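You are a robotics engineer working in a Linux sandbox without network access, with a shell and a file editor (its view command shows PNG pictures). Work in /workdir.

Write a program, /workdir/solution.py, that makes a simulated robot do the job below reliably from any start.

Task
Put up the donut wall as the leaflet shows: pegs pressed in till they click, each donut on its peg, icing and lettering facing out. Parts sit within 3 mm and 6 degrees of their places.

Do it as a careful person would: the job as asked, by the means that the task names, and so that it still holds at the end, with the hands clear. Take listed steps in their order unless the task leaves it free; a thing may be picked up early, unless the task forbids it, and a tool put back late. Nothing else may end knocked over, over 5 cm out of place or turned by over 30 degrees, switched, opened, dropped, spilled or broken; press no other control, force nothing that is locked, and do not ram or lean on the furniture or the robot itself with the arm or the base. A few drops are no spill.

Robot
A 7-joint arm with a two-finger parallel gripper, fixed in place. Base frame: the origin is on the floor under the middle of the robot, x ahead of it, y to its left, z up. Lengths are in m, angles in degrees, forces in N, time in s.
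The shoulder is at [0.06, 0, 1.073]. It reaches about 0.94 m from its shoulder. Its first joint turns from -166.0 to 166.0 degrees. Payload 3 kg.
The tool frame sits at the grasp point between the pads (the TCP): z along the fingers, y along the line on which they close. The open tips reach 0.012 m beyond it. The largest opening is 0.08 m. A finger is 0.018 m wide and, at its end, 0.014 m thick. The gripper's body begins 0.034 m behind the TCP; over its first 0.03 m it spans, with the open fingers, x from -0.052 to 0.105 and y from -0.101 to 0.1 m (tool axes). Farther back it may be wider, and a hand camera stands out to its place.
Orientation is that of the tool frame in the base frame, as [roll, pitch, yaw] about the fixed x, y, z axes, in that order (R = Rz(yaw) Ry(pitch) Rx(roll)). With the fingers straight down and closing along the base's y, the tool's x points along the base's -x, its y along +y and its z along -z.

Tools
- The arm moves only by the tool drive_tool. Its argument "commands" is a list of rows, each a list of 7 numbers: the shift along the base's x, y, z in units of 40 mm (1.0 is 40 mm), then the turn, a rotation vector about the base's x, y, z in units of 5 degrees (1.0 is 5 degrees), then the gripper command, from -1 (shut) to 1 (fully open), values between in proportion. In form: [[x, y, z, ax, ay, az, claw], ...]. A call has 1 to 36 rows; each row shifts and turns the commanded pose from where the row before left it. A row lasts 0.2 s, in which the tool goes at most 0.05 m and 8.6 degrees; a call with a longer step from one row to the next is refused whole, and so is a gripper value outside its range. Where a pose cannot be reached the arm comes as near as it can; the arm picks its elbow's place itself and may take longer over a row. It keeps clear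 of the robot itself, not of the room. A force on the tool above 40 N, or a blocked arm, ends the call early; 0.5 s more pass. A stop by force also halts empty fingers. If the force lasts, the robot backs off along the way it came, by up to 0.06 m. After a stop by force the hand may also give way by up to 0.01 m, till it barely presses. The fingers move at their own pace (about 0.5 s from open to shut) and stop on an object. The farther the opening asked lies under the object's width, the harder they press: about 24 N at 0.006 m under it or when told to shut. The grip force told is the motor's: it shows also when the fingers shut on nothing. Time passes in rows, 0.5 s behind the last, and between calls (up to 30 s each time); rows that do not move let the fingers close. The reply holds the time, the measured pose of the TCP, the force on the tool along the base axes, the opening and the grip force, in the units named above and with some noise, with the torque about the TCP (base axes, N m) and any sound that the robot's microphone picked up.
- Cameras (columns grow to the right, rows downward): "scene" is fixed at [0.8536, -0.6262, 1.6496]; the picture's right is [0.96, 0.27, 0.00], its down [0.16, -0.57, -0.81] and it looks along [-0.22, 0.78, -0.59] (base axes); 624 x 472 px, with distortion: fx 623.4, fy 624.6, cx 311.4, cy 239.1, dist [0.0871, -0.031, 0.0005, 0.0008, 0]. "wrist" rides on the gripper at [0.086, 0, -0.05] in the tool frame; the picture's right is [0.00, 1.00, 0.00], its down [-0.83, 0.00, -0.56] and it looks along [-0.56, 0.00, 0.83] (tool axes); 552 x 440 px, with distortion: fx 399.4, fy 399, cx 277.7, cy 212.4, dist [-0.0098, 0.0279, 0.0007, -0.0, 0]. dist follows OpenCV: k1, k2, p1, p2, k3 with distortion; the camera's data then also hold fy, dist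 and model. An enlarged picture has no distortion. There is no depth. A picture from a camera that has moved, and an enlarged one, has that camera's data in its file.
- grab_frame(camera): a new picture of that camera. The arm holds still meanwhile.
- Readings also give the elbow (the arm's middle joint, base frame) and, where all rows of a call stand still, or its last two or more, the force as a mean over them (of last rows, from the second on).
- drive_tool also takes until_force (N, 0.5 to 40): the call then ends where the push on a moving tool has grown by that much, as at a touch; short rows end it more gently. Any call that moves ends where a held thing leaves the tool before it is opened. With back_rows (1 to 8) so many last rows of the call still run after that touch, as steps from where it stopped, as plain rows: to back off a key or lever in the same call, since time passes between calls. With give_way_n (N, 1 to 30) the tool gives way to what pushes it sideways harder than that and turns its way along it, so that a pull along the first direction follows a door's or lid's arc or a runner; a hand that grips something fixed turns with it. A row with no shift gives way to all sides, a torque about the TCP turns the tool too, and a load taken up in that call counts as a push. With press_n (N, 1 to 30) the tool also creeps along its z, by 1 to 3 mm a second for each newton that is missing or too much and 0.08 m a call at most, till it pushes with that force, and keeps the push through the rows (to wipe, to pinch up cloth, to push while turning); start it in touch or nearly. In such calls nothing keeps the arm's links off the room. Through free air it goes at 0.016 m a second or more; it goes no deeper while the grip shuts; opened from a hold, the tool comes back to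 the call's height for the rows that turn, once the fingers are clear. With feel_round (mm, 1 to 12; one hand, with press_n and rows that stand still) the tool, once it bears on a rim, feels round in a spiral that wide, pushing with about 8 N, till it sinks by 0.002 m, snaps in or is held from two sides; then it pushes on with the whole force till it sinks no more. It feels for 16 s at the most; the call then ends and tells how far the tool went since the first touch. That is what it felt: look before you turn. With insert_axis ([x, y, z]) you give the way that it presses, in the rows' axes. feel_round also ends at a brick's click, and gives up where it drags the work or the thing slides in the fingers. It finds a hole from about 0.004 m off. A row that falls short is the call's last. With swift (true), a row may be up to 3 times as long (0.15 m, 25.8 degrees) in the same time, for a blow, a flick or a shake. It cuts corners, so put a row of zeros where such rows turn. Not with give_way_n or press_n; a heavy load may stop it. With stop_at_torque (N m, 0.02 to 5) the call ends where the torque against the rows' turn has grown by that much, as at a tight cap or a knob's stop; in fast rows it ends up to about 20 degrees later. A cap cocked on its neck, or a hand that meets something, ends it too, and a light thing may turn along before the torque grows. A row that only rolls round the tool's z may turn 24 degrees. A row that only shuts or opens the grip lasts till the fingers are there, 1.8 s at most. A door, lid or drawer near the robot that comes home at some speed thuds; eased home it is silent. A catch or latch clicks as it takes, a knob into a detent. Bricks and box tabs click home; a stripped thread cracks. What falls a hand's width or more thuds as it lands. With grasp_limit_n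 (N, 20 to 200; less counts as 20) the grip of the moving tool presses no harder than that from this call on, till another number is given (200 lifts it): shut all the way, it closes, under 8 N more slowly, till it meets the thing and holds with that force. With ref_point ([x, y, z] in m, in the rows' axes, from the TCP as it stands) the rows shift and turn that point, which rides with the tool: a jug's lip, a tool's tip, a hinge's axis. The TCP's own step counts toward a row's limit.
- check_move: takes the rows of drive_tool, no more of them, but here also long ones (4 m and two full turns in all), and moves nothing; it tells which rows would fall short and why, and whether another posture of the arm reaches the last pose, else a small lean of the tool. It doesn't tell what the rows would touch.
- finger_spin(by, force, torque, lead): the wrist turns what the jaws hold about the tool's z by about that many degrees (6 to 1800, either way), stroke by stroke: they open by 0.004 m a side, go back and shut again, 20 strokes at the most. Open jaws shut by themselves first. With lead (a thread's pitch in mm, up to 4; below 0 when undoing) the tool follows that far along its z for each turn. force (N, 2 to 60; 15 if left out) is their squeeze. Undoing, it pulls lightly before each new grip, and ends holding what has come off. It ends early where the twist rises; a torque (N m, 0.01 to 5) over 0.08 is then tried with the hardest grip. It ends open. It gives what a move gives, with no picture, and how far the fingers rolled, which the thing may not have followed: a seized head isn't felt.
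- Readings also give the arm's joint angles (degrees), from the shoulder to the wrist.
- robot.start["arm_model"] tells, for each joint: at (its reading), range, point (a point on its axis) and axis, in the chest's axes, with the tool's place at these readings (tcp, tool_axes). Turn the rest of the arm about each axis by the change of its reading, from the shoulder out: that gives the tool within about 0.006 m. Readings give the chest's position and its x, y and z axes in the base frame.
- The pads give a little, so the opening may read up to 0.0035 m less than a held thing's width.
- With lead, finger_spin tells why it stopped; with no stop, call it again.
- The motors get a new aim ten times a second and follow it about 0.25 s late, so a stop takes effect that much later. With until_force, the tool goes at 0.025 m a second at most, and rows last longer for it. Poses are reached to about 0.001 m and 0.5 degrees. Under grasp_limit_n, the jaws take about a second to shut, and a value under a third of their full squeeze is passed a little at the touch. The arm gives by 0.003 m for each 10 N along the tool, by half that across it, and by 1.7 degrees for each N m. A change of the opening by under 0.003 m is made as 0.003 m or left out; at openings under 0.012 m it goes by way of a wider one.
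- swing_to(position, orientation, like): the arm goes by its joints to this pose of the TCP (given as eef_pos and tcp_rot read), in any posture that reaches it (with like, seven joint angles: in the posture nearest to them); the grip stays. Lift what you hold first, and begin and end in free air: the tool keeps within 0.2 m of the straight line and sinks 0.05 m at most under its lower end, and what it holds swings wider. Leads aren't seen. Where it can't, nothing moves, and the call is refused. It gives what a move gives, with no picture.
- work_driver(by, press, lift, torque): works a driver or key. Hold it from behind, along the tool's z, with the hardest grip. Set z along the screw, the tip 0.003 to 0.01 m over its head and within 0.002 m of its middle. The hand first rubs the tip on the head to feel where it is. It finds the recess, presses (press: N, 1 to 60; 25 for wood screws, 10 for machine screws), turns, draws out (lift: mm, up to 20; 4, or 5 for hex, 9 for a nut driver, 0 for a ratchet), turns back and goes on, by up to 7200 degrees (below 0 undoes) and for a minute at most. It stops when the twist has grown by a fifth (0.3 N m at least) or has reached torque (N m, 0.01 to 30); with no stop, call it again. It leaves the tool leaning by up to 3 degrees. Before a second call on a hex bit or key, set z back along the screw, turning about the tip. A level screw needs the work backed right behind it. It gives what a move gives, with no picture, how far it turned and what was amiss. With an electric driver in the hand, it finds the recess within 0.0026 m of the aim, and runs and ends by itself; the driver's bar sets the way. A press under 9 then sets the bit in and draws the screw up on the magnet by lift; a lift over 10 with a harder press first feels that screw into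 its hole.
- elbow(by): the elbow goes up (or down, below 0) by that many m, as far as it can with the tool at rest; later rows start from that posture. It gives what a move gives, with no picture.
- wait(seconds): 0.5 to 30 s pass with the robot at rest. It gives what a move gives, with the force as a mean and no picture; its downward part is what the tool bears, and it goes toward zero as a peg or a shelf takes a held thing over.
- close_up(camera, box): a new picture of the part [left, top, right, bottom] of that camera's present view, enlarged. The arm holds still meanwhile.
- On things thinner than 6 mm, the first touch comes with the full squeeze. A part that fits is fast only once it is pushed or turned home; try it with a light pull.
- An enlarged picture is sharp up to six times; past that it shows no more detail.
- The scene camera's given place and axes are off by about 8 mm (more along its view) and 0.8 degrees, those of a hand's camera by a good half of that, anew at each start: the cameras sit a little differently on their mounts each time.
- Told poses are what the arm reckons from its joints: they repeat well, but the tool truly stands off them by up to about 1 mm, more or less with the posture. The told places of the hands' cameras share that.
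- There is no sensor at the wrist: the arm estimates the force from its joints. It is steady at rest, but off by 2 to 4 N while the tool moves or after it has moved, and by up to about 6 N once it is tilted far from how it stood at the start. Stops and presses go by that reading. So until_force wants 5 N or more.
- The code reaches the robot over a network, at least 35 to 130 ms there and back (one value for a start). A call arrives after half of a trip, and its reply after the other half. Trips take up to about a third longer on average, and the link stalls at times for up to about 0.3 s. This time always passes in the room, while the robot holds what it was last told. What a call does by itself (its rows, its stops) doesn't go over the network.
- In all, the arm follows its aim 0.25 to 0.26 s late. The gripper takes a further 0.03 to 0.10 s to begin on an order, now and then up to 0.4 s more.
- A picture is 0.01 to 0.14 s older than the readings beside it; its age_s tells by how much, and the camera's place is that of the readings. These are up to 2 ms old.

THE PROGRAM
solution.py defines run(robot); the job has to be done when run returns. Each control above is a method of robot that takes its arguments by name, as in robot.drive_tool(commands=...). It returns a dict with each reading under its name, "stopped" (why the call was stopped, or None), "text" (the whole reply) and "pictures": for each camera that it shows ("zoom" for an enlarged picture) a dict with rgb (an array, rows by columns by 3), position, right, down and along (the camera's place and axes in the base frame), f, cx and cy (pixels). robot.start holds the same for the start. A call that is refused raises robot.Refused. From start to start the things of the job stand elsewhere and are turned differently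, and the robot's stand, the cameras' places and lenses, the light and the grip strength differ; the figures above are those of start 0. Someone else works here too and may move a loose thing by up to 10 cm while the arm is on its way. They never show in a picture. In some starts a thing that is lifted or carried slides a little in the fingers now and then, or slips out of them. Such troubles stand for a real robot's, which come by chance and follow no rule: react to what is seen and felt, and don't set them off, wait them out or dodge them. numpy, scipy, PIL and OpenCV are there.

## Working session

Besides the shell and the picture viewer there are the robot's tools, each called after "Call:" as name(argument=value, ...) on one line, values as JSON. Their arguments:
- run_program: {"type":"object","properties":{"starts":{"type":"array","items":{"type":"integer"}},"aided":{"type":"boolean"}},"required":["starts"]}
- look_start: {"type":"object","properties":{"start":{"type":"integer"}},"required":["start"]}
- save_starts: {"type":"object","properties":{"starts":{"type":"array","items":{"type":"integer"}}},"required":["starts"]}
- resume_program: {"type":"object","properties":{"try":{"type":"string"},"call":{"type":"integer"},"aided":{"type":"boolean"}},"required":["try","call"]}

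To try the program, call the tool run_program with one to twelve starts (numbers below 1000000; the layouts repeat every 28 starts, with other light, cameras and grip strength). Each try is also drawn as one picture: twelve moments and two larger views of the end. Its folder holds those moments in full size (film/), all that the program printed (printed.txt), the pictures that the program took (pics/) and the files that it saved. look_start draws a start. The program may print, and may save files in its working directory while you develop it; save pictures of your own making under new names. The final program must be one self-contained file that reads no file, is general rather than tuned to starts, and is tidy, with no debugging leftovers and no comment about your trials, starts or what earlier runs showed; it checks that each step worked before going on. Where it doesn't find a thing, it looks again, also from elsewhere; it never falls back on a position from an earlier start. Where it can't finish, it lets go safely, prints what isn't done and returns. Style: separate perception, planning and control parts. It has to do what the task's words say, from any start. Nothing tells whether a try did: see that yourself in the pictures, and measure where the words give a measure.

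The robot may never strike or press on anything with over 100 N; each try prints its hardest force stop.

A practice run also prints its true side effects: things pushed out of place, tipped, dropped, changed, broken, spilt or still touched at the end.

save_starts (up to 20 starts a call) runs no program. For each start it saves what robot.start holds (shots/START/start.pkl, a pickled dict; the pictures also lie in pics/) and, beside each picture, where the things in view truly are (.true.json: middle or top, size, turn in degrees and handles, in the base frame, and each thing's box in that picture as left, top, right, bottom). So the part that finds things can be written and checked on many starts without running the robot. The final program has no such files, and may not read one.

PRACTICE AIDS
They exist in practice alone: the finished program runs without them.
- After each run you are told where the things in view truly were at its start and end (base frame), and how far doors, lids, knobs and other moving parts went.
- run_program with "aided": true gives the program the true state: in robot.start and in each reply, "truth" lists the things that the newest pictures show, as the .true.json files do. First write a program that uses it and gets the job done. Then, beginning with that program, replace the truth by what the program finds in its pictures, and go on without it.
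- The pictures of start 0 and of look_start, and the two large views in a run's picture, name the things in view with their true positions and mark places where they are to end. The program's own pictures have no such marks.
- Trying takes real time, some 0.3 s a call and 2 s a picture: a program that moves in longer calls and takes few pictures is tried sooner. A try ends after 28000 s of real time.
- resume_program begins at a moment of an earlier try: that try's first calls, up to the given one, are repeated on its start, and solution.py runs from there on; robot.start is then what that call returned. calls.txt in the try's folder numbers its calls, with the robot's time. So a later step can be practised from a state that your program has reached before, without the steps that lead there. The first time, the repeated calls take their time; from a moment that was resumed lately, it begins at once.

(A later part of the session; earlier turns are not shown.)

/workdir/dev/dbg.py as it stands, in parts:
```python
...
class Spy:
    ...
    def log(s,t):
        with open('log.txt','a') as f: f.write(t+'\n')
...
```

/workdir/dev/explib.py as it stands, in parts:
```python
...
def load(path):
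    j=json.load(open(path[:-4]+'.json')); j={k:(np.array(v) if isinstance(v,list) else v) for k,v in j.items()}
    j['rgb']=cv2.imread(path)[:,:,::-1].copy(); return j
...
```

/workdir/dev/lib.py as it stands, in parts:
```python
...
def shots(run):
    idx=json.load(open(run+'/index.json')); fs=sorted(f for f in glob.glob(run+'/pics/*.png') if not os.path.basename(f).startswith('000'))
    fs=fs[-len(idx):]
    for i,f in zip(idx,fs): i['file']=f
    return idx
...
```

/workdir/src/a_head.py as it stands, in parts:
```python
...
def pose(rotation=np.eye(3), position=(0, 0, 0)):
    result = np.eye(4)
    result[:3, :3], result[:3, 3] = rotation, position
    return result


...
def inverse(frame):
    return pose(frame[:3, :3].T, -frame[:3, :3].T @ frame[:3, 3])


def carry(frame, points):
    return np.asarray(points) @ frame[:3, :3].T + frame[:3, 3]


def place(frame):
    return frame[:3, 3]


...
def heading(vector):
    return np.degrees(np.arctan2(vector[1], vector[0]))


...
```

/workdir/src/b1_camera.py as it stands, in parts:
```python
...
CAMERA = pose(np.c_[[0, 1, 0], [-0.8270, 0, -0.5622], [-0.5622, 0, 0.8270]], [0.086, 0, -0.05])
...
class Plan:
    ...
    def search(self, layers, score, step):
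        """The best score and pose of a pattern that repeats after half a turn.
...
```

Call:
run_program(starts=[28,29,30,31,32,33,34,35,36,37], aided=true)

```text
start 28: the program ran to its end; ended at 642 s after 462 calls; force stops 0; side effects: none; picture: runs/019_start28/film.png
truly, at the start (base frame, m): peg board middle [0.288, 0.704, 0.856], turned 53.0 degrees; donut sign middle [0.388, 0.488, 0.761], turned -115.0 degrees; pink ring donut middle [0.651, 0.188, 0.757], turned -165.0 degrees; brown ring donut middle [0.484, 0.397, 0.75], turned 59.0 degrees; white ring donut middle [0.552, 0.312, 0.75], turned 124.0 degrees; white ring donut middle [0.888, 0.2, 0.755], turned 115.0 degrees; pink ring donut middle [0.749, 0.347, 0.756], turned 39.0 degrees; brown ring donut middle [0.772, 0.106, 0.757], turned -83.0 degrees; donut peg middle [0.26, 0.556, 0.773], turned -45.0 degrees; donut peg middle [0.294, 0.59, 0.773], turned -45.0 degrees; donut peg middle [0.328, 0.624, 0.773], turned -45.0 degrees; donut peg middle [0.294, 0.522, 0.773], turned -45.0 degrees; donut peg middle [0.328, 0.556, 0.773], turned -45.0 degrees; donut peg middle [0.362, 0.59, 0.773], turned -45.0 degrees; peg holder middle [0.311, 0.573, 0.748], turned -45.0 degrees; marble foot middle [0.594, 0.502, 0.756], turned -45.0 degrees
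truly, at the end (base frame, m): peg board middle [0.59, 0.498, 0.856], turned -45.0 degrees; donut sign middle [0.589, 0.496, 0.969], turned -45.0 degrees; pink ring donut middle [0.514, 0.542, 0.902], turned -45.0 degrees; brown ring donut middle [0.574, 0.481, 0.902], turned 129.0 degrees; white ring donut middle [0.524, 0.433, 0.75], turned 108.0 degrees; white ring donut middle [0.515, 0.543, 0.827], turned 154.0 degrees; pink ring donut middle [0.576, 0.484, 0.828], turned -44.0 degrees; brown ring donut middle [0.636, 0.423, 0.827], turned 140.0 degrees; donut peg middle [0.634, 0.422, 0.83], turned 135.0 degrees; donut peg middle [0.574, 0.482, 0.83], turned 135.0 degrees; donut peg middle [0.514, 0.542, 0.83], turned -130.0 degrees; donut peg middle [0.573, 0.481, 0.904], turned 47.0 degrees; donut peg middle [0.513, 0.541, 0.905], turned 134.0 degrees; donut peg middle [0.633, 0.421, 0.906], turned -119.0 degrees; marble foot middle [0.594, 0.502, 0.756], turned -45.0 degrees; peg holder middle [0.312, 0.571, 0.748], turned -45.0 degrees

start 29: the program ran to its end; ended at 625 s after 429 calls; force stops 0; side effects: none; picture: runs/019_start29/film.png
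truly, at the start (base frame, m): peg board middle [0.268, 0.648, 0.856], turned 73.0 degrees; donut sign middle [0.45, 0.383, 0.761], turned 55.0 degrees; pink ring donut middle [0.616, 0.108, 0.75], turned -158.0 degrees; brown ring donut middle [0.544, 0.21, 0.75], turned 102.0 degrees; white ring donut middle [0.555, 0.352, 0.75], turned -109.0 degrees; white ring donut middle [0.857, 0.29, 0.756], turned 139.0 degrees; pink ring donut middle [0.78, -0.002, 0.75], turned -151.0 degrees; brown ring donut middle [0.72, 0.256, 0.756], turned -131.0 degrees; donut peg middle [0.343, 0.438, 0.773], turned -43.0 degrees; donut peg middle [0.376, 0.473, 0.773], turned -43.0 degrees; donut peg middle [0.408, 0.508, 0.773], turned -43.0 degrees; donut peg middle [0.379, 0.405, 0.773], turned -43.0 degrees; donut peg middle [0.411, 0.441, 0.773], turned -43.0 degrees; donut peg middle [0.444, 0.476, 0.773], turned -43.0 degrees; peg holder middle [0.394, 0.457, 0.748], turned -43.0 degrees; board holder middle [0.268, 0.648, 0.757], turned -17.0 degrees
truly, at the end (base frame, m): peg board middle [0.624, 0.463, 0.856], turned -45.0 degrees; donut sign middle [0.623, 0.461, 0.969], turned -45.0 degrees; pink ring donut middle [0.607, 0.446, 0.826], turned -105.0 degrees; brown ring donut middle [0.667, 0.388, 0.827], turned -36.0 degrees; white ring donut middle [0.667, 0.387, 0.902], turned 145.0 degrees; white ring donut middle [0.487, 0.296, 0.75], turned -124.0 degrees; pink ring donut middle [0.458, 0.505, 0.779], turned -148.0 degrees; brown ring donut middle [0.606, 0.446, 0.902], turned -47.0 degrees; donut peg middle [0.668, 0.388, 0.83], turned 133.0 degrees; donut peg middle [0.608, 0.448, 0.829], turned 133.0 degrees; donut peg middle [0.549, 0.507, 0.83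], turned -110.0 degrees; donut peg middle [0.485, 0.445, 0.746], turned 133.0 degrees; donut peg middle [0.607, 0.447, 0.905], turned 138.0 degrees; donut peg middle [0.667, 0.386, 0.905], turned -161.0 degrees; marble foot middle [0.629, 0.467, 0.756], turned -45.0 degrees; peg holder middle [0.392, 0.457, 0.748], turned -43.0 degrees

start 30: the program ran to its end; ended at 580 s after 402 calls; force stops 0; side effects: none; picture: runs/019_start30/film.png
truly, at the start (base frame, m): peg board middle [0.198, 0.799, 0.856], turned 54.0 degrees; donut sign middle [0.273, 0.677, 0.761], turned 139.0 degrees; pink ring donut middle [0.412, 0.243, 0.75], turned -178.0 degrees; brown ring donut middle [0.517, 0.179, 0.757], turned 157.0 degrees; white ring donut middle [0.395, 0.424, 0.75], turned 110.0 degrees; white ring donut middle [0.809, 0.257, 0.755], turned 10.0 degrees; pink ring donut middle [0.716, 0.301, 0.757], turned -75.0 degrees; brown ring donut middle [0.718, 0.167, 0.757], turned -26.0 degrees; donut peg middle [0.209, 0.473, 0.773], turned -17.0 degrees; donut peg middle [0.223, 0.519, 0.773], turned -17.0 degrees; donut peg middle [0.237, 0.565, 0.773], turned -17.0 degrees; donut peg middle [0.255, 0.459, 0.773], turned -17.0 degrees; donut peg middle [0.269, 0.505, 0.773], turned -17.0 degrees; donut peg middle [0.283, 0.551, 0.773], turned -17.0 degrees; marble foot middle [0.523, 0.502, 0.756], turned -45.0 degrees; slate platter middle [0.647, 0.208, 0.743], turned -40.0 degrees
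truly, at the end (base frame, m): peg board middle [0.52, 0.498, 0.856], turned -45.0 degrees; donut sign middle [0.519, 0.498, 0.969], turned -45.0 degrees; pink ring donut middle [0.506, 0.484, 0.828], turned -46.0 degrees; brown ring donut middle [0.505, 0.483, 0.903], turned -45.0 degrees; white ring donut middle [0.446, 0.544, 0.828], turned -45.0 degrees; white ring donut middle [0.564, 0.422, 0.903], turned 129.0 degrees; pink ring donut middle [0.445, 0.543, 0.903], turned 138.0 degrees; brown ring donut middle [0.566, 0.423, 0.828], turned 135.0 degrees; donut peg middle [0.564, 0.421, 0.906], turned 135.0 degrees; donut peg middle [0.504, 0.482, 0.831], turned 135.0 degrees; donut peg middle [0.444, 0.542, 0.831], turned 135.0 degrees; donut peg middle [0.444, 0.542, 0.905], turned 134.0 degrees; donut peg middle [0.504, 0.482, 0.905], turned 133.0 degrees; donut peg middle [0.565, 0.422, 0.831], turned -172.0 degrees; marble foot middle [0.523, 0.502, 0.756], turned -45.0 degrees; peg holder middle [0.246, 0.511, 0.748], turned -17.0 degrees

start 31: the program ran to its end; ended at 650 s after 445 calls; force stops 0; side effects: dw white0 is still touched; picture: runs/019_start31/film.png
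truly, at the start (base frame, m): peg board middle [0.328, 0.576, 0.856], turned 25.0 degrees; donut sign middle [0.435, 0.193, 0.761], turned -48.0 degrees; pink ring donut middle [0.615, 0.026, 0.75], turned 102.0 degrees; brown ring donut middle [0.819, 0.127, 0.755], turned 104.0 degrees; white ring donut middle [0.905, -0.076, 0.75], turned 44.0 degrees; white ring donut middle [0.843, -0.025, 0.757], turned -132.0 degrees; pink ring donut middle [0.781, -0.177, 0.754], turned -65.0 degrees; brown ring donut middle [0.515, 0.104, 0.75], turned 172.0 degrees; donut peg middle [0.276, 0.347, 0.773], turned -48.0 degrees; donut peg middle [0.311, 0.379, 0.773], turned -48.0 degrees; donut peg middle [0.347, 0.412, 0.773], turned -48.0 degrees; donut peg middle [0.308, 0.311, 0.773], turned -48.0 degrees; donut peg middle [0.344, 0.344, 0.773], turned -48.0 degrees; donut peg middle [0.379, 0.376, 0.773], turned -48.0 degrees
truly, at the end (base frame, m): peg board middle [0.625, 0.252, 0.856], turned -45.0 degrees; brown ring donut middle [0.819, 0.127, 0.755], turned 104.0 degrees; white ring donut middle [0.754, -0.04, 1.051], turned -123.0 degrees; white ring donut middle [0.671, 0.178, 0.903], turned 137.0 degrees; pink ring donut middle [0.781, -0.177, 0.754], turned -65.0 degrees; donut peg middle [0.67, 0.176, 0.831], turned 135.0 degrees; slate platter middle [0.771, -0.028, 0.743], turned -45.0 degrees; donut wall leaflet middle [0.954, 0.211, 0.873], turned -45.0 degrees; marble foot middle [0.629, 0.255, 0.756], turned -45.0 degrees
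FAIL Trouble('no white donut was found')

start 32: the program ran to its end; ended at 638 s after 432 calls; force stops 0; side effects: none; picture: runs/019_start32/film.png
truly, at the start (base frame, m): peg board middle [0.248, 0.651, 0.856], turned 42.0 degrees; donut sign middle [0.458, 0.685, 0.761], turned 129.0 degrees; pink ring donut middle [0.922, 0.195, 0.757], turned 101.0 degrees; brown ring donut middle [0.492, 0.322, 0.75], turned -128.0 degrees; white ring donut middle [0.592, 0.235, 0.75], turned 162.0 degrees; white ring donut middle [0.781, 0.198, 0.757], turned 153.0 degrees; pink ring donut middle [0.819, 0.301, 0.757], turned -97.0 degrees; brown ring donut middle [0.852, 0.124, 0.757], turned 146.0 degrees; donut peg middle [0.284, 0.537, 0.773], turned -54.0 degrees; donut peg middle [0.322, 0.565, 0.773], turned -54.0 degrees; donut peg middle [0.361, 0.594, 0.773], turned -54.0 degrees; donut peg middle [0.312, 0.498, 0.773], turned -54.0 degrees; donut peg middle [0.351, 0.527, 0.773], turned -54.0 degrees; donut peg middle [0.389, 0.555, 0.773], turned -54.0 degrees; board holder middle [0.248, 0.651, 0.757], turned -48.0 degrees; peg holder middle [0.336, 0.546, 0.748], turned -54.0 degrees
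truly, at the end (base frame, m): peg board middle [0.625, 0.461, 0.856], turned -45.0 degrees; donut sign middle [0.623, 0.459, 0.969], turned -45.0 degrees; pink ring donut middle [0.612, 0.448, 0.828], turned 145.0 degrees; brown ring donut middle [0.671, 0.388, 0.827], turned 136.0 degrees; white ring donut middle [0.668, 0.384, 0.902], turned -36.0 degrees; white ring donut middle [0.551, 0.508, 0.827], turned -46.0 degrees; pink ring donut middle [0.549, 0.505, 0.902], turned -42.0 degrees; brown ring donut middle [0.856, 0.121, 0.757], turned 149.0 degrees; donut peg middle [0.549, 0.506, 0.83], turned -145.0 degrees; donut peg middle [0.61, 0.446, 0.83], turned 134.0 degrees; donut peg middle [0.67, 0.386, 0.829], turned 134.0 degrees; donut peg middle [0.668, 0.384, 0.905], turned -148.0 degrees; donut peg middle [0.608, 0.444, 0.905], turned -48.0 degrees; donut peg middle [0.548, 0.505, 0.905], turned 133.0 degrees; marble foot middle [0.629, 0.467, 0.756], turned -45.0 degrees; slate platter middle [0.799, 0.195, 0.743], turned -48.0 degrees

start 33: the program ran to its end; ended at 548 s after 401 calls; force stops 0; side effects: none; picture: runs/019_start33/film.png
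truly, at the start (base frame, m): peg board middle [0.157, 0.712, 0.856], turned 35.0 degrees; donut sign middle [0.328, 0.691, 0.761], turned -71.0 degrees; pink ring donut middle [0.475, 0.267, 0.75], turned 158.0 degrees; brown ring donut middle [0.828, 0.171, 0.75], turned -3.0 degrees; white ring donut middle [0.546, 0.131, 0.757], turned 169.0 degrees; white ring donut middle [0.696, 0.19, 0.757], turned -70.0 degrees; pink ring donut middle [0.423, 0.204, 0.75], turned -141.0 degrees; brown ring donut middle [0.38, 0.333, 0.75], turned -104.0 degrees; donut peg middle [0.161, 0.541, 0.773], turned -61.0 degrees; donut peg middle [0.203, 0.565, 0.773], turned -61.0 degrees; donut peg middle [0.245, 0.588, 0.773], turned -61.0 degrees; donut peg middle [0.185, 0.499, 0.773], turned -61.0 degrees; donut peg middle [0.227, 0.523, 0.773], turned -61.0 degrees; donut peg middle [0.269, 0.546, 0.773], turned -61.0 degrees; peg holder middle [0.215, 0.544, 0.748], turned -61.0 degrees; board holder middle [0.157, 0.712, 0.757], turned -55.0 degrees
truly, at the end (base frame, m): peg board middle [0.484, 0.462, 0.856], turned -45.0 degrees; donut sign middle [0.483, 0.46, 0.969], turned -45.0 degrees; pink ring donut middle [0.465, 0.443, 0.827], turned -44.0 degrees; brown ring donut middle [0.529, 0.388, 0.827], turned 131.0 degrees; white ring donut middle [0.53, 0.388, 0.903], turned 140.0 degrees; white ring donut middle [0.697, 0.19, 0.757], turned -69.0 degrees; pink ring donut middle [0.408, 0.506, 0.902], turned -48.0 degrees; brown ring donut middle [0.469, 0.447, 0.902], turned -49.0 degrees; donut peg middle [0.408, 0.507, 0.831], turned 170.0 degrees; donut peg middle [0.468, 0.446, 0.829], turned -44.0 degrees; donut peg middle [0.528, 0.386, 0.83], turned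 -45.0 degrees; donut peg middle [0.528, 0.385, 0.905], turned -161.0 degrees; donut peg middle [0.467, 0.446, 0.905], turned 139.0 degrees; donut peg middle [0.407, 0.506, 0.905], turned 133.0 degrees; marble foot middle [0.488, 0.467, 0.756], turned -45.0 degrees; slate platter middle [0.635, 0.15, 0.743], turned -48.0 degrees

start 34: the program ran to its end; ended at 681 s after 452 calls; force stops 0; side effects: dw pink1 is still touched; picture: runs/019_start34/film.png
truly, at the start (base frame, m): peg board middle [0.157, 0.754, 0.856], turned 77.0 degrees; donut sign middle [0.385, 0.695, 0.761], turned -148.0 degrees; pink ring donut middle [0.506, 0.076, 0.756], turned -32.0 degrees; brown ring donut middle [0.328, 0.407, 0.75], turned 63.0 degrees; white ring donut middle [0.675, 0.058, 0.75], turned 79.0 degrees; white ring donut middle [0.616, 0.275, 0.757], turned 173.0 degrees; pink ring donut middle [0.761, 0.114, 0.75], turned -153.0 degrees; brown ring donut middle [0.465, 0.304, 0.75], turned 151.0 degrees; donut peg middle [0.155, 0.462, 0.773], turned -49.0 degrees; donut peg middle [0.192, 0.493, 0.773], turned -49.0 degrees; donut peg middle [0.228, 0.524, 0.773], turned -49.0 degrees; donut peg middle [0.187, 0.425, 0.773], turned -49.0 degrees; donut peg middle [0.223, 0.457, 0.773], turned -49.0 degrees; donut peg middle [0.26, 0.488, 0.773], turned -49.0 degrees; marble foot middle [0.488, 0.467, 0.756], turned -45.0 degrees; slate platter middle [0.607, 0.173, 0.743], turned -48.0 degrees
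truly, at the end (base frame, m): peg board middle [0.485, 0.463, 0.856], turned -45.0 degrees; donut sign middle [0.484, 0.462, 0.969], turned -45.0 degrees; pink ring donut middle [0.41, 0.508, 0.903], turned -46.0 degrees; brown ring donut middle [0.468, 0.446, 0.903], turned 128.0 degrees; white ring donut middle [0.529, 0.387, 0.902], turned 133.0 degrees; white ring donut middle [0.411, 0.509, 0.828], turned 148.0 degrees; pink ring donut middle [0.654, 0.06, 1.064], turned 135.0 degrees; brown ring donut middle [0.465, 0.304, 0.75], turned 151.0 degrees; donut peg middle [0.409, 0.507, 0.83], turned 135.0 degrees; donut peg middle [0.468, 0.446, 0.832], turned 136.0 degrees; donut peg middle [0.529, 0.387, 0.831], turned 135.0 degrees; donut peg middle [0.528, 0.386, 0.905], turned -127.0 degrees; donut peg middle [0.468, 0.447, 0.905], turned 137.0 degrees; donut peg middle [0.408, 0.507, 0.905], turned 134.0 degrees; slate platter middle [0.607, 0.173, 0.743], turned -48.0 degrees
FAIL Trouble('no pink donut was found')

start 35: the program ran to its end; ended at 202 s after 144 calls; force stops 0; side effects: none; picture: runs/019_start35/film.png
truly, at the start (base frame, m): peg board middle [0.331, 0.802, 0.856], turned 32.0 degrees; donut sign middle [0.411, 0.495, 0.761], turned -116.0 degrees; pink ring donut middle [0.506, 0.449, 0.75], turned 77.0 degrees; brown ring donut middle [0.769, 0.385, 0.75], turned 43.0 degrees; white ring donut middle [0.572, 0.28, 0.75], turned 44.0 degrees; white ring donut middle [0.731, 0.281, 0.757], turned -164.0 degrees; pink ring donut middle [0.764, 0.189, 0.757], turned 45.0 degrees; brown ring donut middle [0.901, 0.238, 0.757], turned -147.0 degrees; donut peg middle [0.318, 0.619, 0.773], turned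 -39.0 degrees; donut peg middle [0.348, 0.656, 0.773], turned -39.0 degrees; donut peg middle [0.378, 0.694, 0.773], turned -39.0 degrees; donut peg middle [0.355, 0.589, 0.773], turned -39.0 degrees; donut peg middle [0.386, 0.626, 0.773], turned -39.0 degrees; donut peg middle [0.416, 0.664, 0.773], turned -39.0 degrees
truly, at the end (base frame, m): peg board middle [0.627, 0.534, 0.856], turned -45.0 degrees; donut sign middle [0.626, 0.534, 0.969], turned -45.0 degrees; pink ring donut middle [0.506, 0.449, 0.75], turned 77.0 degrees; brown ring donut middle [0.769, 0.385, 0.75], turned 43.0 degrees; white ring donut middle [0.572, 0.28, 0.75], turned 44.0 degrees; white ring donut middle [0.731, 0.281, 0.757], turned -164.0 degrees; pink ring donut middle [0.764, 0.189, 0.757], turned 45.0 degrees; brown ring donut middle [0.901, 0.238, 0.757], turned -147.0 degrees; donut peg middle [0.318, 0.619, 0.773], turned -39.0 degrees; donut peg middle [0.348, 0.656, 0.773], turned -39.0 degrees; donut peg middle [0.378, 0.693, 0.773], turned -39.0 degrees; donut peg middle [0.551, 0.578, 0.906], turned 135.0 degrees; donut peg middle [0.611, 0.518, 0.906], turned 135.0 degrees; donut peg middle [0.416, 0.663, 0.773], turned -39.0 degrees; peg holder middle [0.367, 0.64, 0.748], turned -39.0 degrees; board holder middle [0.332, 0.801, 0.757], turned -58.0 degrees
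FAIL Trouble('the peg is not where it was')

start 36: the program ran to its end; ended at 70 s after 50 calls; force stops 0; side effects: dw board is still touched; picture: runs/019_start36/film.png
truly, at the start (base frame, m): peg board middle [0.614, 0.56, 0.856], turned -22.0 degrees; donut sign middle [0.705, 0.424, 0.761], turned 39.0 degrees; pink ring donut middle [0.436, 0.22, 0.75], turned -118.0 degrees; brown ring donut middle [0.41, 0.115, 0.75], turned 63.0 degrees; white ring donut middle [0.395, -0.126, 0.755], turned 30.0 degrees; white ring donut middle [0.505, 0.011, 0.75], turned -165.0 degrees; pink ring donut middle [0.654, -0.277, 0.757], turned -165.0 degrees; brown ring donut middle [0.601, -0.063, 0.75], turned 111.0 degrees; donut peg middle [0.419, 0.432, 0.773], turned -119.0 degrees; donut peg middle [0.461, 0.409, 0.773], turned -119.0 degrees; donut peg middle [0.503, 0.386, 0.773], turned -119.0 degrees; donut peg middle [0.396, 0.39, 0.773], turned -119.0 degrees; donut peg middle [0.438, 0.367, 0.773], turned -119.0 degrees; donut peg middle [0.48, 0.344, 0.773], turned -119.0 degrees; peg holder middle [0.449, 0.388, 0.748], turned -119.0 degrees; board holder middle [0.614, 0.56, 0.757], turned -112.0 degrees
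truly, at the end (base frame, m): peg board middle [0.621, 0.149, 0.869], turned -90.0 degrees; pink ring donut middle [0.436, 0.22, 0.75], turned -118.0 degrees; brown ring donut middle [0.41, 0.115, 0.75], turned 63.0 degrees; white ring donut middle [0.395, -0.126, 0.755], turned 30.0 degrees; white ring donut middle [0.505, 0.011, 0.75], turned -165.0 degrees; pink ring donut middle [0.654, -0.277, 0.757], turned -165.0 degrees; brown ring donut middle [0.601, -0.063, 0.75], turned 111.0 degrees; donut peg middle [0.419, 0.432, 0.773], turned -119.0 degrees; donut peg middle [0.461, 0.409, 0.773], turned -119.0 degrees; donut peg middle [0.503, 0.386, 0.773], turned -119.0 degrees; donut peg middle [0.396, 0.39, 0.773], turned -119.0 degrees; donut peg middle [0.438, 0.367, 0.773], turned -119.0 degrees; donut peg middle [0.48, 0.344, 0.773], turned -119.0 degrees; marble foot middle [0.625, 0.135, 0.756], turned -90.0 degrees; donut wall leaflet middle [0.824, -0.125, 0.873], turned -90.0 degrees; peg holder middle [0.449, 0.388, 0.748], turned -119.0 degrees
FAIL Trouble('the board did not go into the slot')

start 37: the program ran to its end; ended at 90 s after 64 calls; force stops 0; side effects: none; picture: runs/019_start37/film.png
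truly, at the start (base frame, m): peg board middle [0.18, 0.733, 0.856], turned 47.0 degrees; donut sign middle [0.525, 0.76, 0.761], turned -48.0 degrees; pink ring donut middle [0.724, 0.136, 0.756], turned 18.0 degrees; brown ring donut middle [0.451, 0.3, 0.75], turned -32.0 degrees; white ring donut middle [0.425, 0.398, 0.75], turned -132.0 degrees; white ring donut middle [0.585, 0.222, 0.757], turned 33.0 degrees; pink ring donut middle [0.523, 0.368, 0.75], turned -92.0 degrees; brown ring donut middle [0.695, 0.276, 0.757], turned 120.0 degrees; donut peg middle [0.279, 0.493, 0.773], turned -43.0 degrees; donut peg middle [0.312, 0.527, 0.773], turned -43.0 degrees; donut peg middle [0.344, 0.562, 0.773], turned -43.0 degrees; donut peg middle [0.313, 0.46, 0.773], turned -43.0 degrees; donut peg middle [0.346, 0.494, 0.773], turned -43.0 degrees; donut peg middle [0.379, 0.529, 0.773], turned -43.0 degrees; slate platter middle [0.719, 0.255, 0.743], turned -50.0 degrees; marble foot middle [0.559, 0.537, 0.756], turned -45.0 degrees
truly, at the end (base frame, m): peg board middle [0.556, 0.534, 0.856], turned -45.0 degrees; donut sign middle [0.525, 0.76, 0.761], turned -48.0 degrees; pink ring donut middle [0.724, 0.136, 0.756], turned 18.0 degrees; brown ring donut middle [0.695, 0.276, 0.757], turned 120.0 degrees; donut peg middle [0.279, 0.493, 0.773], turned -43.0 degrees; donut peg middle [0.312, 0.527, 0.773], turned -43.0 degrees; donut peg middle [0.313, 0.46, 0.773], turned -43.0 degrees; donut peg middle [0.379, 0.529, 0.773], turned -43.0 degrees; marble foot middle [0.559, 0.537, 0.756], turned -45.0 degrees; board holder middle [0.181, 0.733, 0.757], turned -44.0 degrees; peg holder middle [0.329, 0.511, 0.748], turned -43.0 degrees
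FAIL Trouble('the sign is out of reach')
```

```bash
cd /workdir; cat > dev/notes.py <<'E'
import sys,re
pat=sys.argv[1]
for r in sys.argv[2:]:
    print('==',r); n=0
    for l in open(r+'/log.txt'):
        m=re.match(r'(\d+) (\w+)',l)
        if m: n=m.group(1)
        if l.startswith('##'):
            if re.search(pat,l): print(' ',n,l[3:].strip()[:150])
        elif m and (re.search('thud|REFUSED|blocked|crack',l) or ('stopped' in l and not re.search('it sank|as much as was|snap|felt',l) and not ('left the tool' in l and re.search(r'op 0.0(4[6-9]|5[01])',l) and not re.search(r' g 0\.[0-4]',l)))):
            print(' ',re.sub(r' q \[.*?\]','',l.strip())[:200])
E
python dev/notes.py '\):|FAIL|False|miss' runs/019_*
```

```text
== runs/019_start28
  44 board miss [ 0.0632 -0.718   1.5039]
  64 sign miss [ 0.1273 -0.0401  0.1996]
  105 REFUSED swing_to it found no way there; nothing moved
  107 REFUSED swing_to it found no way there; nothing moved
  290 swing_to  t 411 p [0.4325, 0.3611, 0.8786] F [0.5, 3.1, -1.3] op 0.0496 g 0.0 the held thing left the tool; the commanded pose is now the measured o ['heard: thud']
  290 hang_donut(2,): the thing slipped out of the fingers
  347 hang_donut(3,): the donut is out of reach
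  405 hang_donut(4,): the donut is out of reach
  417 drive_tool  t 584 p [0.482, 0.3027, 0.7556] F [0.1, 2.0, 0.8] op 0.0491 g 0.0 stopped in row 1: the held thing left the tool; the commanded pose is
== runs/019_start29
  42 board miss [ 0.9656 -0.8417  0.2015]
  60 sign miss [0.3088 0.1804 0.2   ]
  89 peg 0 False [-0.9  1.9 -2.9]
  91 drive_tool  t 143 p [0.5349, 0.4917, 0.904] F [2.8, 1.8, 1.7] op 0.0299 g 0.1  ['heard: thud']
  263 drive_tool  t 402 p [0.7184, 0.2573, 0.7585] F [-0.7, 2.1, 1.6] op 0.0494 g 0.1 stopped in row 1: the held thing left the tool; the commanded pose is
  329 drive_tool  t 489 p [0.8531, 0.2874, 0.7633] F [-1.8, 2.0, 1.3] op 0.0494 g 0.0 stopped in row 1: the held thing left the tool; the commanded pose is
  338 hang_donut(3,): the donut is out of reach
  352 drive_tool  t 520 p [0.4852, 0.297, 0.7542] F [-0.2, 2.5, 0.6] op 0.0491 g 0.0 stopped in row 1: the held thing left the tool; the commanded pose is
  385 drive_tool  t 567 p [0.6144, 0.1085, 0.7545] F [1.1, 0.7, 0.5] op 0.0489 g 0.0 stopped in row 1: the held thing left the tool; the commanded pose is
== runs/019_start30
  45 board miss [-1.0487  0.302   1.502 ]
  63 sign miss [0.2278 0.2786 0.0994]
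  103 REFUSED swing_to it found no way there; nothing moved
  105 REFUSED swing_to it found no way there; nothing moved
  108 REFUSED swing_to it found no way there; nothing moved
  281 hang_donut(2,): the thing slipped out of the fingers
  282 wait {'seconds': 2} t 413 p [0.3872, 0.4603, 1.0549] F [2.1, 2.5, -1.4] op 0.0490 g 0.1  ['heard: thud']
  358 drive_tool  t 517 p [0.4126, 0.2425, 0.7543] F [1.9, 0.6, 0.6] op 0.0493 g 0.0 stopped in row 1: the held thing left the tool; the commanded pose is
== runs/019_start31
  43 board miss [-0.2067 -0.569   0.5001]
  63 sign miss [ 0.3652  0.7849 -0.3   ]
  147 REFUSED swing_to it found no way there; nothing moved
  326 hang_donut(3,): the donut is out of reach
  341 drive_tool  t 480 p [0.5734, 0.0582, 0.7561] F [-0.5, 0.0, 0.6] op 0.0493 g 0.0 stopped in row 1: the held thing left the tool; the commanded pose is
  341 hang_donut(3,): the thing slipped out of the fingers
  370 hang_donut(3,): no white donut was found
  395 hang_donut(3,): no white donut was found
  420 hang_donut(3,): no white donut was found
  445 hang_donut(3,): no white donut was found
  445 FAIL Traceback (most recent call last):
== runs/019_start32
  42 board miss [-0.2792 -0.4921  0.9012]
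  63 sign miss [ 1.0907  0.0136 15.6353]
  64 sign miss after feel [-1.0529 -1.6812 -0.3391]
  266 drive_tool  t 404 p [0.8506, 0.1254, 0.7632] F [-0.7, 1.2, 2.6] op 0.0493 g 0.1 stopped in row 1: the held thing left the tool; the commanded pose is
  325 drive_tool  t 485 p [0.7802, 0.1977, 0.7613] F [0.8, -0.9, 3.2] op 0.0488 g 0.1 stopped in row 1: the held thing left the tool; the commanded pose is
  367 hang_donut(4,): the donut is out of reach
  380 drive_tool  t 568 p [0.5282, 0.2273, 0.7557] F [1.7, 1.5, 1.6] op 0.0487 g 0.1 stopped in row 1: the held thing left the tool; the commanded pose is
  402 hang_donut(5,): the donut is not where it was
== runs/019_start33
  42 board miss [ 0.4287 -1.8807  0.3103]
  62 sign miss [ 0.9054 -0.0803  0.1004]
  175 REFUSED swing_to it found no way there; nothing moved
== runs/019_start34
  55 board miss [-0.2745  0.9824  0.7004]
  80 sign miss [-0.7136  0.649  15.3002]
  81 sign miss after feel [-1.6301  0.7319 -0.3974]
  235 hang_donut(0,): the fingers met something
  374 drive_tool  t 544 p [0.4602, 0.4373, 0.8287] F [-0.2, -1.5, 1.7] op 0.0489 g 0.0 stopped in row 7: the held thing left the tool; the commanded pose is
  374 hang_donut(4,): the thing slipped out of the fingers
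  377 hang_donut(4,): found no way for the arm
  377 hang_donut(4,): found no way for the arm
  404 hang_donut(4,): no pink donut was found
  428 hang_donut(4,): no pink donut was found
  452 hang_donut(4,): no pink donut was found
  452 FAIL Traceback (most recent call last):
== runs/019_start35
  47 board miss [-0.4462  0.3886  0.4005]
  66 sign miss [ 0.5111 -0.398  -0.3007]
  124 press_peg(2,): the peg is not where it was
  128 press_peg(2,): the peg is not where it was
  132 press_peg(2,): the peg is not where it was
  136 press_peg(2,): the peg is not where it was
  140 press_peg(2,): the peg is not where it was
  144 press_peg(2,): the peg is not where it was
  144 FAIL Traceback (most recent call last):
== runs/019_start36
  50 board miss [-0.8908  2.1685 12.4038]
  50 put_up_board(): the board did not go into the slot
  50 FAIL Traceback (most recent call last):
== runs/019_start37
  49 board miss [-0.022  -1.4802  0.5062]
  54 put_up_sign(): the sign is out of reach
  56 put_up_sign(): the sign is out of reach
  58 put_up_sign(): the sign is out of reach
  60 put_up_sign(): the sign is out of reach
  62 put_up_sign(): the sign is out of reach
  64 put_up_sign(): the sign is out of reach
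  64 FAIL Traceback (most recent call last):
```

```bash
cd /workdir && for r in runs/019_*; do echo $r $(stat -c %y $r/pics/000_scene.png | cut -c12-19) $(stat -c %y $r/pics/00[1]_*.png | cut -c12-19) $(stat -c %y $r/log.txt | cut -c12-19) $(ls $r/pics/*.png | wc -l); done; cat > dev/seg.sh <<'E'
# seg.sh run from to : log lines between two call numbers
awk -v a=$2 -v b=$3 '{ if ($1+0>0) n=$1+0; if (n>=a && n<=b) print }' runs/$1/log.txt | sed -E 's/ q \[[^]]*\]//; s/drive_tool/dr/; s/; the commanded pose.*(\[|$)/ /; s/stopped in row/row/; s/hang_donut>|press_peg>|put_up_//' | cut -c1-${4:-170}
E
sh dev/seg.sh 019_start28 276 310; sh dev/seg.sh 019_start30 272 286
```

```text
runs/019_start28 00:00:00 13:57:04 109
runs/019_start29 00:00:00 13:57:04 100
runs/019_start30 00:00:00 13:55:44 99
runs/019_start31 00:00:00 13:58:43 129
runs/019_start32 00:00:00 13:57:37 99
runs/019_start33 00:00:00 13:55:28 90
runs/019_start34 00:00:00 13:59:43 127
runs/019_start35 00:00:00 13:48:42 40
runs/019_start36 00:00:00 13:46:34 17
runs/019_start37 00:00:00 13:47:00 24
276 swing_to  t 390 p [0.5381, 0.3162, 0.8287] F [1.8, 1.3, 2.0] op 0.0643 g 0.1  
277 PIC #61 find_a_donut>close_views>view
278 swing_to  t 394 p [0.5491, 0.2978, 0.8282] F [0.3, 1.0, 1.5] op 0.0643 g 0.0  
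279 PIC #62 find_a_donut>close_views>view
## donut white 0.824 [0.5527 0.3116 0.7503] 0.6
280 swing_to  t 398 p [0.5529, 0.3109, 0.8145] F [0.8, 0.2, 1.1] op 0.0643 g 0.0  
281 PIC #63 take_donut
282 dr  t 399 p [0.5525, 0.3121, 0.7845] F [0.0, 0.4, 1.1] op 0.0703 g 0.1  
283 dr {'until_force': 9} t 401 p [0.5525, 0.3116, 0.7545] F [0.2, 1.1, -0.2] op 0.0703 g 0.2  
284 dr  t 402 p [0.5525, 0.3115, 0.7546] F [0.1, 1.2, -0.4] op 0.0703 g 0.1  
285 dr  t 403 p [0.5526, 0.3115, 0.7543] F [0.5, 1.7, -0.2] op 0.0582 g 0.0  
286 dr  t 405 p [0.5526, 0.3115, 0.7545] F [0.6, 1.6, -0.1] op 0.0497 g 2.2  
287 PIC #64 take_donut
288 dr  t 406 p [0.5527, 0.3116, 0.8147] F [-0.6, 0.2, -0.2] op 0.0497 g 2.3  
289 swing_to  t 409 p [0.4544, 0.2486, 1.0167] F [0.2, 0.1, 0.1] op 0.0496 g 2.6  
290 swing_to  t 411 p [0.4325, 0.3611, 0.8786] F [0.5, 3.1, -1.3] op 0.0496 g 0.0 the held thing left the tool 
## hang_donut(2,): the thing slipped out of the fingers
291 wait {'seconds': 2} t 413 p [0.4325, 0.3619, 0.8793] F [-0.1, 2.9, -2.2] op 0.0496 g 0.1  
292 PIC #65 
293 PIC #66 
294 swing_to  t 415 p [0.6045, 0.3277, 0.9545] F [-1.1, 1.5, -1.6] op 0.0496 g 0.0  
295 swing_to  t 417 p [0.8627, 0.2022, 0.8289] F [0.4, -0.2, 1.8] op 0.0496 g 0.1  
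296 PIC #67 find_a_donut>close_views>view
297 swing_to  t 420 p [0.8761, 0.1746, 0.829] F [0.0, 1.0, -0.1] op 0.0496 g 0.1  
298 PIC #68 find_a_donut>close_views>view
## donut white 0.8125 [0.8887 0.1987 0.7555] 12.5
299 swing_to  t 424 p [0.8659, 0.1967, 0.831] F [1.7, -1.8, 1.6] op 0.0496 g 0.1  
300 swing_to  t 425 p [0.8594, 0.1998, 0.8179] F [1.1, -0.6, 1.4] op 0.0496 g 0.1  
301 PIC #69 take_donut
302 dr  t 426 p [0.8719, 0.1989, 0.7894] F [-0.9, -0.6, 2.8] op 0.0706 g 0.1  
303 dr {'until_force': 9} t 428 p [0.8851, 0.1986, 0.7634] F [-0.2, -0.6, 2.6] op 0.0706 g 0.1  
304 dr  t 429 p [0.8851, 0.1987, 0.7635] F [0.1, -0.7, 2.6] op 0.0706 g 0.0  
305 dr  t 430 p [0.8851, 0.1986, 0.7635] F [0.0, -0.5, 2.6] op 0.0585 g 0.1  
306 dr  t 431 p [0.8851, 0.1986, 0.7638] F [0.1, -0.5, 2.6] op 0.0496 g 0.6 row 1: the held thing left the tool 
307 PIC #70 take_donut
308 dr  t 433 p [0.8854, 0.1986, 0.8239] F [-0.1, -1.2, 0.6] op 0.0493 g 0.2  
309 swing_to  t 435 p [0.7754, 0.3188, 0.9811] F [1.6, 0.9, -0.6] op 0.0493 g 0.0  
310 swing_to  t 437 p [0.5884, 0.313, 1.0446] F [0.6, -0.2, 0.4] op 0.0493 g 0.2  
272 swing_to  t 400 p [0.3955, 0.4233, 0.8145] F [1.3, 1.2, 0.7] op 0.0643 g 0.2  
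273 PIC #61 take_donut
274 dr  t 401 p [0.3955, 0.4235, 0.7839] F [1.1, 1.6, -0.5] op 0.0700 g 0.0  
275 dr {'until_force': 9} t 403 p [0.3956, 0.4235, 0.7542] F [2.7, 0.5, -0.6] op 0.0700 g 0.1  
276 dr  t 404 p [0.3956, 0.4235, 0.7543] F [2.7, 0.5, -0.7] op 0.0700 g 0.0  
277 dr  t 405 p [0.3956, 0.4235, 0.7543] F [2.7, 0.5, -0.6] op 0.0581 g 0.1  
278 dr  t 406 p [0.3956, 0.4235, 0.7543] F [2.8, 0.7, -0.4] op 0.0503 g 3.7  
279 PIC #62 take_donut
280 dr  t 408 p [0.3954, 0.4242, 0.8145] F [1.9, 1.6, -1.7] op 0.0503 g 3.2  
281 swing_to  t 411 p [0.3876, 0.46, 1.0548] F [2.4, 2.6, -1.3] op 0.0490 g 0.0 the held thing left the tool 
## hang_donut(2,): the thing slipped out of the fingers
282 wait {'seconds': 2} t 413 p [0.3872, 0.4603, 1.0549] F [2.1, 2.5, -1.4] op 0.0490 g 0.1  ['heard: thud']
283 PIC #63 
284 PIC #64 
285 swing_to  t 416 p [0.6398, 0.4292, 1.1062] F [2.0, 2.8, -1.9] op 0.0490 g 0.0  
286 swing_to  t 418 p [0.808, 0.2566, 0.8337] F [1.1, 0.4, -0.3] op 0.0490 g 0.0  stat: cannot statx 'runs/019_start28/pics/00[1]_*.png': No such file or directory
stat: cannot statx 'runs/019_start29/pics/00[1]_*.png': No such file or directory
stat: cannot statx 'runs/019_start30/pics/00[1]_*.png': No such file or directory
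stat: cannot statx 'runs/019_start31/pics/00[1]_*.png': No such file or directory
stat: cannot statx 'runs/019_start32/pics/00[1]_*.png': No such file or directory
stat: cannot statx 'runs/019_start33/pics/00[1]_*.png': No such file or directory
stat: cannot statx 'runs/019_start34/pics/00[1]_*.png': No such file or directory
stat: cannot statx 'runs/019_start35/pics/00[1]_*.png': No such file or directory
stat: cannot statx 'runs/019_start36/pics/00[1]_*.png': No such file or directory
stat: cannot statx 'runs/019_start37/pics/00[1]_*.png': No such file or directory
```

```bash
cd /workdir && cat > dev/t24.py <<'E'
exec(open('/workdir/dev/lib.py').read())
import re
for r in sys.argv[1:]:
    I=shots(r); L={int(l.split()[0]):l for l in open(r+'/log.txt') if re.match(r'\d+ (dr|sw|wait)',l)}
    def tl(i):
        s=json.load(open(i['file'][:-4]+'.json')); u,_,v=np.linalg.svd(np.c_[s['right'],s['down'],s['along']]); return pose(u@v,s['position'])@inverse(CAMERA)
    def near(i):
        tool=tl(i); T=[t for t in i['truth'] if 'ring' in t['name']]
        if not T: return None,np.zeros(3),tool
        t=min(T,key=lambda t:np.linalg.norm(t['centre']-place(tool))); return t,carry(inverse(tool),t['centre'])*1000,tool
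    for j,i in enumerate(I[:-1]):
        if i['tag'].endswith('take_donut') and i['opening']<0.053:
            t,l,tool=near(i); g=lambda n:re.search(r'op 0.0(\d+) g (\S+)',L[n]).groups() if n in L else None
            t2,l2,_=near(I[j+1])
            print(r[-2:],j,t['name'][:5],'z',t['centre'][2],'tilt %2d'%t['tilt'],'tool %2.0f'%np.degrees(np.arccos(-tool[2,2])),'rel %2.0f'%((heading(tool[:,1])-t['yaw'])%90),l.round(1),g(i['n']-1),g(i['n']+1),g(i['n']+2),I[j+1]['tag'][-10:],l2.round(1) if np.linalg.norm(l2)<30 else 'LOST')
E
python dev/t24.py runs/019_start{28,29,30,31,32,33,34}
```

```text
28 49 pink  z 0.757 tilt  0 tool  0 rel 60 [-2.   2.  64.6] ('301', '0.0') ('701', '0.0') ('701', '0.0') take_donut [-2.2  0.9  3.9]
28 50 pink  z 0.758 tilt  0 tool  0 rel 60 [-2.2  0.9  3.9] ('498', '2.7') ('498', '2.2') ('497', '1.7') hang_donut [-0.8 -1.4  5.4]
28 57 brown z 0.751 tilt  0 tool  0 rel 31 [-2.1  0.8  2.8] ('493', '2.0') ('497', '3.9') ('493', '2.2') hang_donut [-0.5 -0.6  5.1]
28 64 white z 0.751 tilt  0 tool  0 rel 56 [0.8 0.5 3.4] ('497', '2.2') ('497', '2.3') ('496', '2.6')  LOST
28 69 white z 0.755 tilt 13 tool 26 rel 50 [ 2.1  1.6 68.7] ('496', '0.1') ('706', '0.1') ('706', '0.1') take_donut [1.7 0.9 8.7]
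28 70 white z 0.755 tilt 12 tool 26 rel 49 [1.7 0.9 8.7] ('496', '0.6') ('493', '0.2') ('493', '0.0') hang_donut LOST
28 79 white z 0.755 tilt 12 tool 28 rel 64 [0.3 0.8 7.2] ('490', '1.9') ('490', '1.5') ('490', '1.9') views>view LOST
28 83 white z 0.751 tilt  0 tool  0 rel 74 [-0.8  1.   4.3] ('494', '1.2') ('493', '1.3') ('493', '1.1') hang_donut [ 0.6 -0.7  6. ]
28 91 pink  z 0.756 tilt 15 tool  6 rel 67 [-1.9 -0.2  4.9] ('491', '0.5') ('494', '1.7') ('493', '1.3') views>view LOST
28 95 pink  z 0.75 tilt  0 tool  0 rel 23 [1.7 0.9 5.3] ('491', '0.0') ('497', '1.6') ('497', '2.3') hang_donut [ 1.8 -1.2  5.9]
28 102 brown z 0.757 tilt  0 tool  0 rel 52 [-1.8  0.8  3.9] ('491', '2.1') ('491', '1.6') ('491', '1.9') hang_donut [ 0.5 -0.7  4.8]
29 47 pink  z 0.75 tilt  0 tool  0 rel  1 [ 0.9 -1.7 64.6] ('302', '0.0') ('702', '0.1') ('702', '0.0') take_donut [ 0.6 -0.9  2.9]
29 48 pink  z 0.751 tilt  0 tool  0 rel  2 [ 0.6 -0.9  2.9] ('489', '1.4') ('494', '2.1') ('494', '2.1') hang_donut [0.7 1.3 6.6]
29 57 brown z 0.756 tilt 16 tool 15 rel 74 [ 1.9 -1.6  3. ] ('494', '0.1') ('491', '1.0') ('491', '0.6') hang_donut [1.5 1.3 5.8]
29 64 white z 0.751 tilt  0 tool  0 rel 79 [-1.2 -1.6  2.8] ('494', '2.8') ('494', '1.7') ('494', '1.7') hang_donut [-0.1  1.   5.7]
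29 74 white z 0.756 tilt 15 tool 23 rel 84 [-2.4 -0.5  8.3] ('494', '0.0') ('491', '1.1') ('491', '0.8') views>view LOST
29 78 white z 0.75 tilt  0 tool  0 rel  4 [-3.1  0.5  4.2] ('491', '0.0') ('491', '0.1') ('491', '0.1') hang_donut LOST
29 86 pink  z 0.75 tilt  0 tool  0 rel  9 [-1.6 -0.8  4.2] ('489', '0.0') ('497', '2.0') ('494', '1.9') hang_donut [-0.7  1.5  6. ]
29 93 brown z 0.751 tilt  0 tool  0 rel 63 [-0.7 -0.8  2.5] ('494', '2.2') ('499', '3.1') ('494', '2.7') hang_donut [0.  1.4 5.5]
30 47 pink  z 0.757 tilt  0 tool  0 rel 60 [ 1.3  1.8 64.5] ('299', '0.1') ('700', '0.1') ('700', '0.1') take_donut [1.5 1.2 4.7]
30 48 pink  z 0.757 tilt  0 tool  0 rel 60 [1.5 1.2 4.7] ('496', '2.5') ('496', '2.4') ('496', '2.0') hang_donut [ 1.  -0.2  3.7]
30 55 brown z 0.757 tilt  0 tool  0 rel  9 [1.  0.9 3.8] ('496', '3.5') ('496', '3.2') ('493', '1.9') hang_donut [ 0.9 -0.5  4.5]
30 62 white z 0.751 tilt  0 tool  0 rel 11 [1.4 1.  3. ] ('503', '3.7') ('503', '3.2') ('490', '0.0')  LOST
30 68 white z 0.755 tilt 12 tool 24 rel  4 [ 0.9  0.1 67.7] ('490', '0.0') ('700', '0.1') ('700', '0.0') take_donut [ 1.  -0.1  7.3]
30 69 white z 0.755 tilt 12 tool 24 rel  6 [ 1.  -0.1  7.3] ('496', '1.5') ('496', '1.4') ('496', '2.0') hang_donut [ 0.2 -0.7  7.3]
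30 78 white z 0.75 tilt  0 tool  0 rel 77 [1.9 0.4 4.6] ('466', '2.1') ('496', '1.9') ('493', '1.3') hang_donut [ 1.6 -0.3  4.1]
30 85 pink  z 0.75 tilt  0 tool  0 rel 58 [1.2 0.1 4.1] ('493', '0.0') ('496', '2.0') ('496', '1.0') hang_donut [ 0.9 -1.6  3.6]
30 92 brown z 0.758 tilt  0 tool  0 rel 12 [1.7 1.3 2.5] ('496', '2.7') ('496', '2.7') ('493', '2.4') hang_donut [ 1.2 -0.9  2.9]
31 49 pink  z 0.75 tilt  0 tool  0 rel 19 [-1.3  1.4 64.6] ('301', '0.1') ('700', '0.2') ('700', '0.0') take_donut [-2.  -0.3  3.7]
31 50 pink  z 0.751 tilt  0 tool  0 rel 18 [-2.  -0.3  3.7] ('475', '3.2') ('473', '2.3') ('473', '2.1') hang_donut [-0.9  0.3  3.9]
31 57 brown z 0.751 tilt  0 tool  0 rel 68 [0.2 0.2 4.2] ('479', '1.7') ('479', '2.0') ('479', '2.5') hang_donut [1.3 0.6 5. ]
31 64 white z 0.757 tilt  0 tool  0 rel 57 [ 0.7 -0.4  5.8] ('491', '1.9') ('491', '1.8') ('491', '2.1') hang_donut [1.3 0.6 5.3]
31 72 white z 0.751 tilt  0 tool 24 rel 15 [-0.1 -1.   8.5] ('482', '3.7') ('484', '3.8') ('484', '4.8') views>view LOST
31 76 white z 0.751 tilt  0 tool  0 rel 55 [ 1.  -0.7  4.8] ('495', '1.4') ('493', '0.0') ('493', '2.3')  LOST
32 47 pink  z 0.757 tilt  0 tool 12 rel 52 [-0.4  1.5 66.6] ('302', '0.1') ('702', '0.1') ('702', '0.1') take_donut [-0.3 -0.6  6.8]
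32 48 pink  z 0.757 tilt  0 tool 12 rel 51 [-0.3 -0.6  6.8] ('475', '2.8') ('473', '2.1') ('474', '2.6') hang_donut [0.8 0.1 7.2]
32 55 brown z 0.757 tilt  0 tool 12 rel 78 [-0.2 -0.1  6.7] ('493', '0.1') ('486', '0.0') ('486', '0.0') hang_donut LOST
32 62 white z 0.751 tilt  0 tool  0 rel 77 [0.1 0.1 4.2] ('495', '2.5') ('496', '3.4') ('496', '3.7') hang_donut [ 0.2 -0.   4.6]
32 70 white z 0.757 tilt  0 tool  0 rel 86 [0.5 0.6 4.4] ('488', '0.1') ('494', '2.0') ('494', '2.0') hang_donut [ 0.3 -0.7  5. ]
32 78 pink  z 0.757 tilt  0 tool 36 rel  4 [ 0.7  0.5 10.1] ('487', '0.9') ('493', '1.5') ('493', '1.3') views>view LOST
32 82 pink  z 0.75 tilt  0 tool  0 rel 75 [ 0.5 -0.6  5.5] ('487', '0.1') ('498', '4.0') ('492', '1.4') hang_donut [ 1.  -0.1  6.9]
32 92 brown z 0.751 tilt  0 tool  0 rel 25 [ 0.2 -0.6  3.3] ('470', '3.3') ('479', '2.0') ('479', '1.8') hang_donut [0.5 0.4 4.6]
33 47 pink  z 0.75 tilt  0 tool  0 rel 51 [-1.4  1.2 65.7] ('300', '0.1') ('701', '0.1') ('701', '0.0') take_donut [-1.3  0.5  4. ]
33 48 pink  z 0.751 tilt  0 tool  0 rel 51 [-1.3  0.5  4. ] ('496', '1.7') ('496', '2.1') ('496', '1.3') hang_donut [-1.  -0.8  5.5]
33 55 brown z 0.75 tilt  0 tool  0 rel 45 [-2.6 -0.3  4.6] ('486', '4.5') ('502', '4.7') ('503', '5.1') hang_donut [-1.1 -1.2  5.8]
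33 62 white z 0.757 tilt  0 tool  0 rel 56 [1.5 0.5 5.6] ('492', '0.9') ('494', '1.8') ('494', '1.3') hang_donut [ 0.5 -0.9  5.5]
33 69 white z 0.757 tilt  0 tool  0 rel 54 [-1.3  0.9  6. ] ('465', '3.6') ('492', '0.1') ('492', '0.1') hang_donut LOST
33 76 pink  z 0.751 tilt  0 tool  0 rel 21 [-1.7  0.2  4. ] ('496', '1.7') ('496', '1.4') ('496', '1.6') hang_donut [-0.8 -1.5  5.4]
33 83 brown z 0.75 tilt  0 tool 12 rel 47 [-0.5  0.7  6.6] ('488', '4.8') ('496', '3.0') ('494', '1.9') hang_donut [ 0.1 -1.7  8. ]
34 53 pink  z 0.756 tilt 15 tool  7 rel  2 [ 1.8  2.8 65.3] ('300', '0.1') ('699', '0.1') ('699', '0.0') views>view LOST
34 57 pink  z 0.756 tilt 15 tool 13 rel 75 [ 0.3 -0.6  3.6] ('500', '3.0') ('516', '6.0') ('502', '4.3') hang_donut [-0.1 -0.7  7.2]
34 64 brown z 0.751 tilt  0 tool  0 rel 12 [-0.9  0.7  2.6] ('505', '2.6') ('505', '2.8') ('505', '3.1') hang_donut [-0.1 -0.6  3.1]
34 71 white z 0.75 tilt  0 tool  0 rel 56 [-2.4 -0.1  5.7] ('497', '2.3') ('494', '2.0') ('494', '1.3') hang_donut [-1.4 -0.6  5.8]
34 78 white z 0.758 tilt  0 tool  0 rel 81 [1.4 0.  4. ] ('494', '2.1') ('497', '2.4') ('497', '2.3') hang_donut [ 1.  -0.4  5.6]
34 85 pink  z 0.751 tilt  0 tool  0 rel  4 [-2.   0.3  3.8] ('505', '2.7') ('502', '2.1') ('500', '1.5') hang_donut [-0.4 -0.8  5.4]
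```

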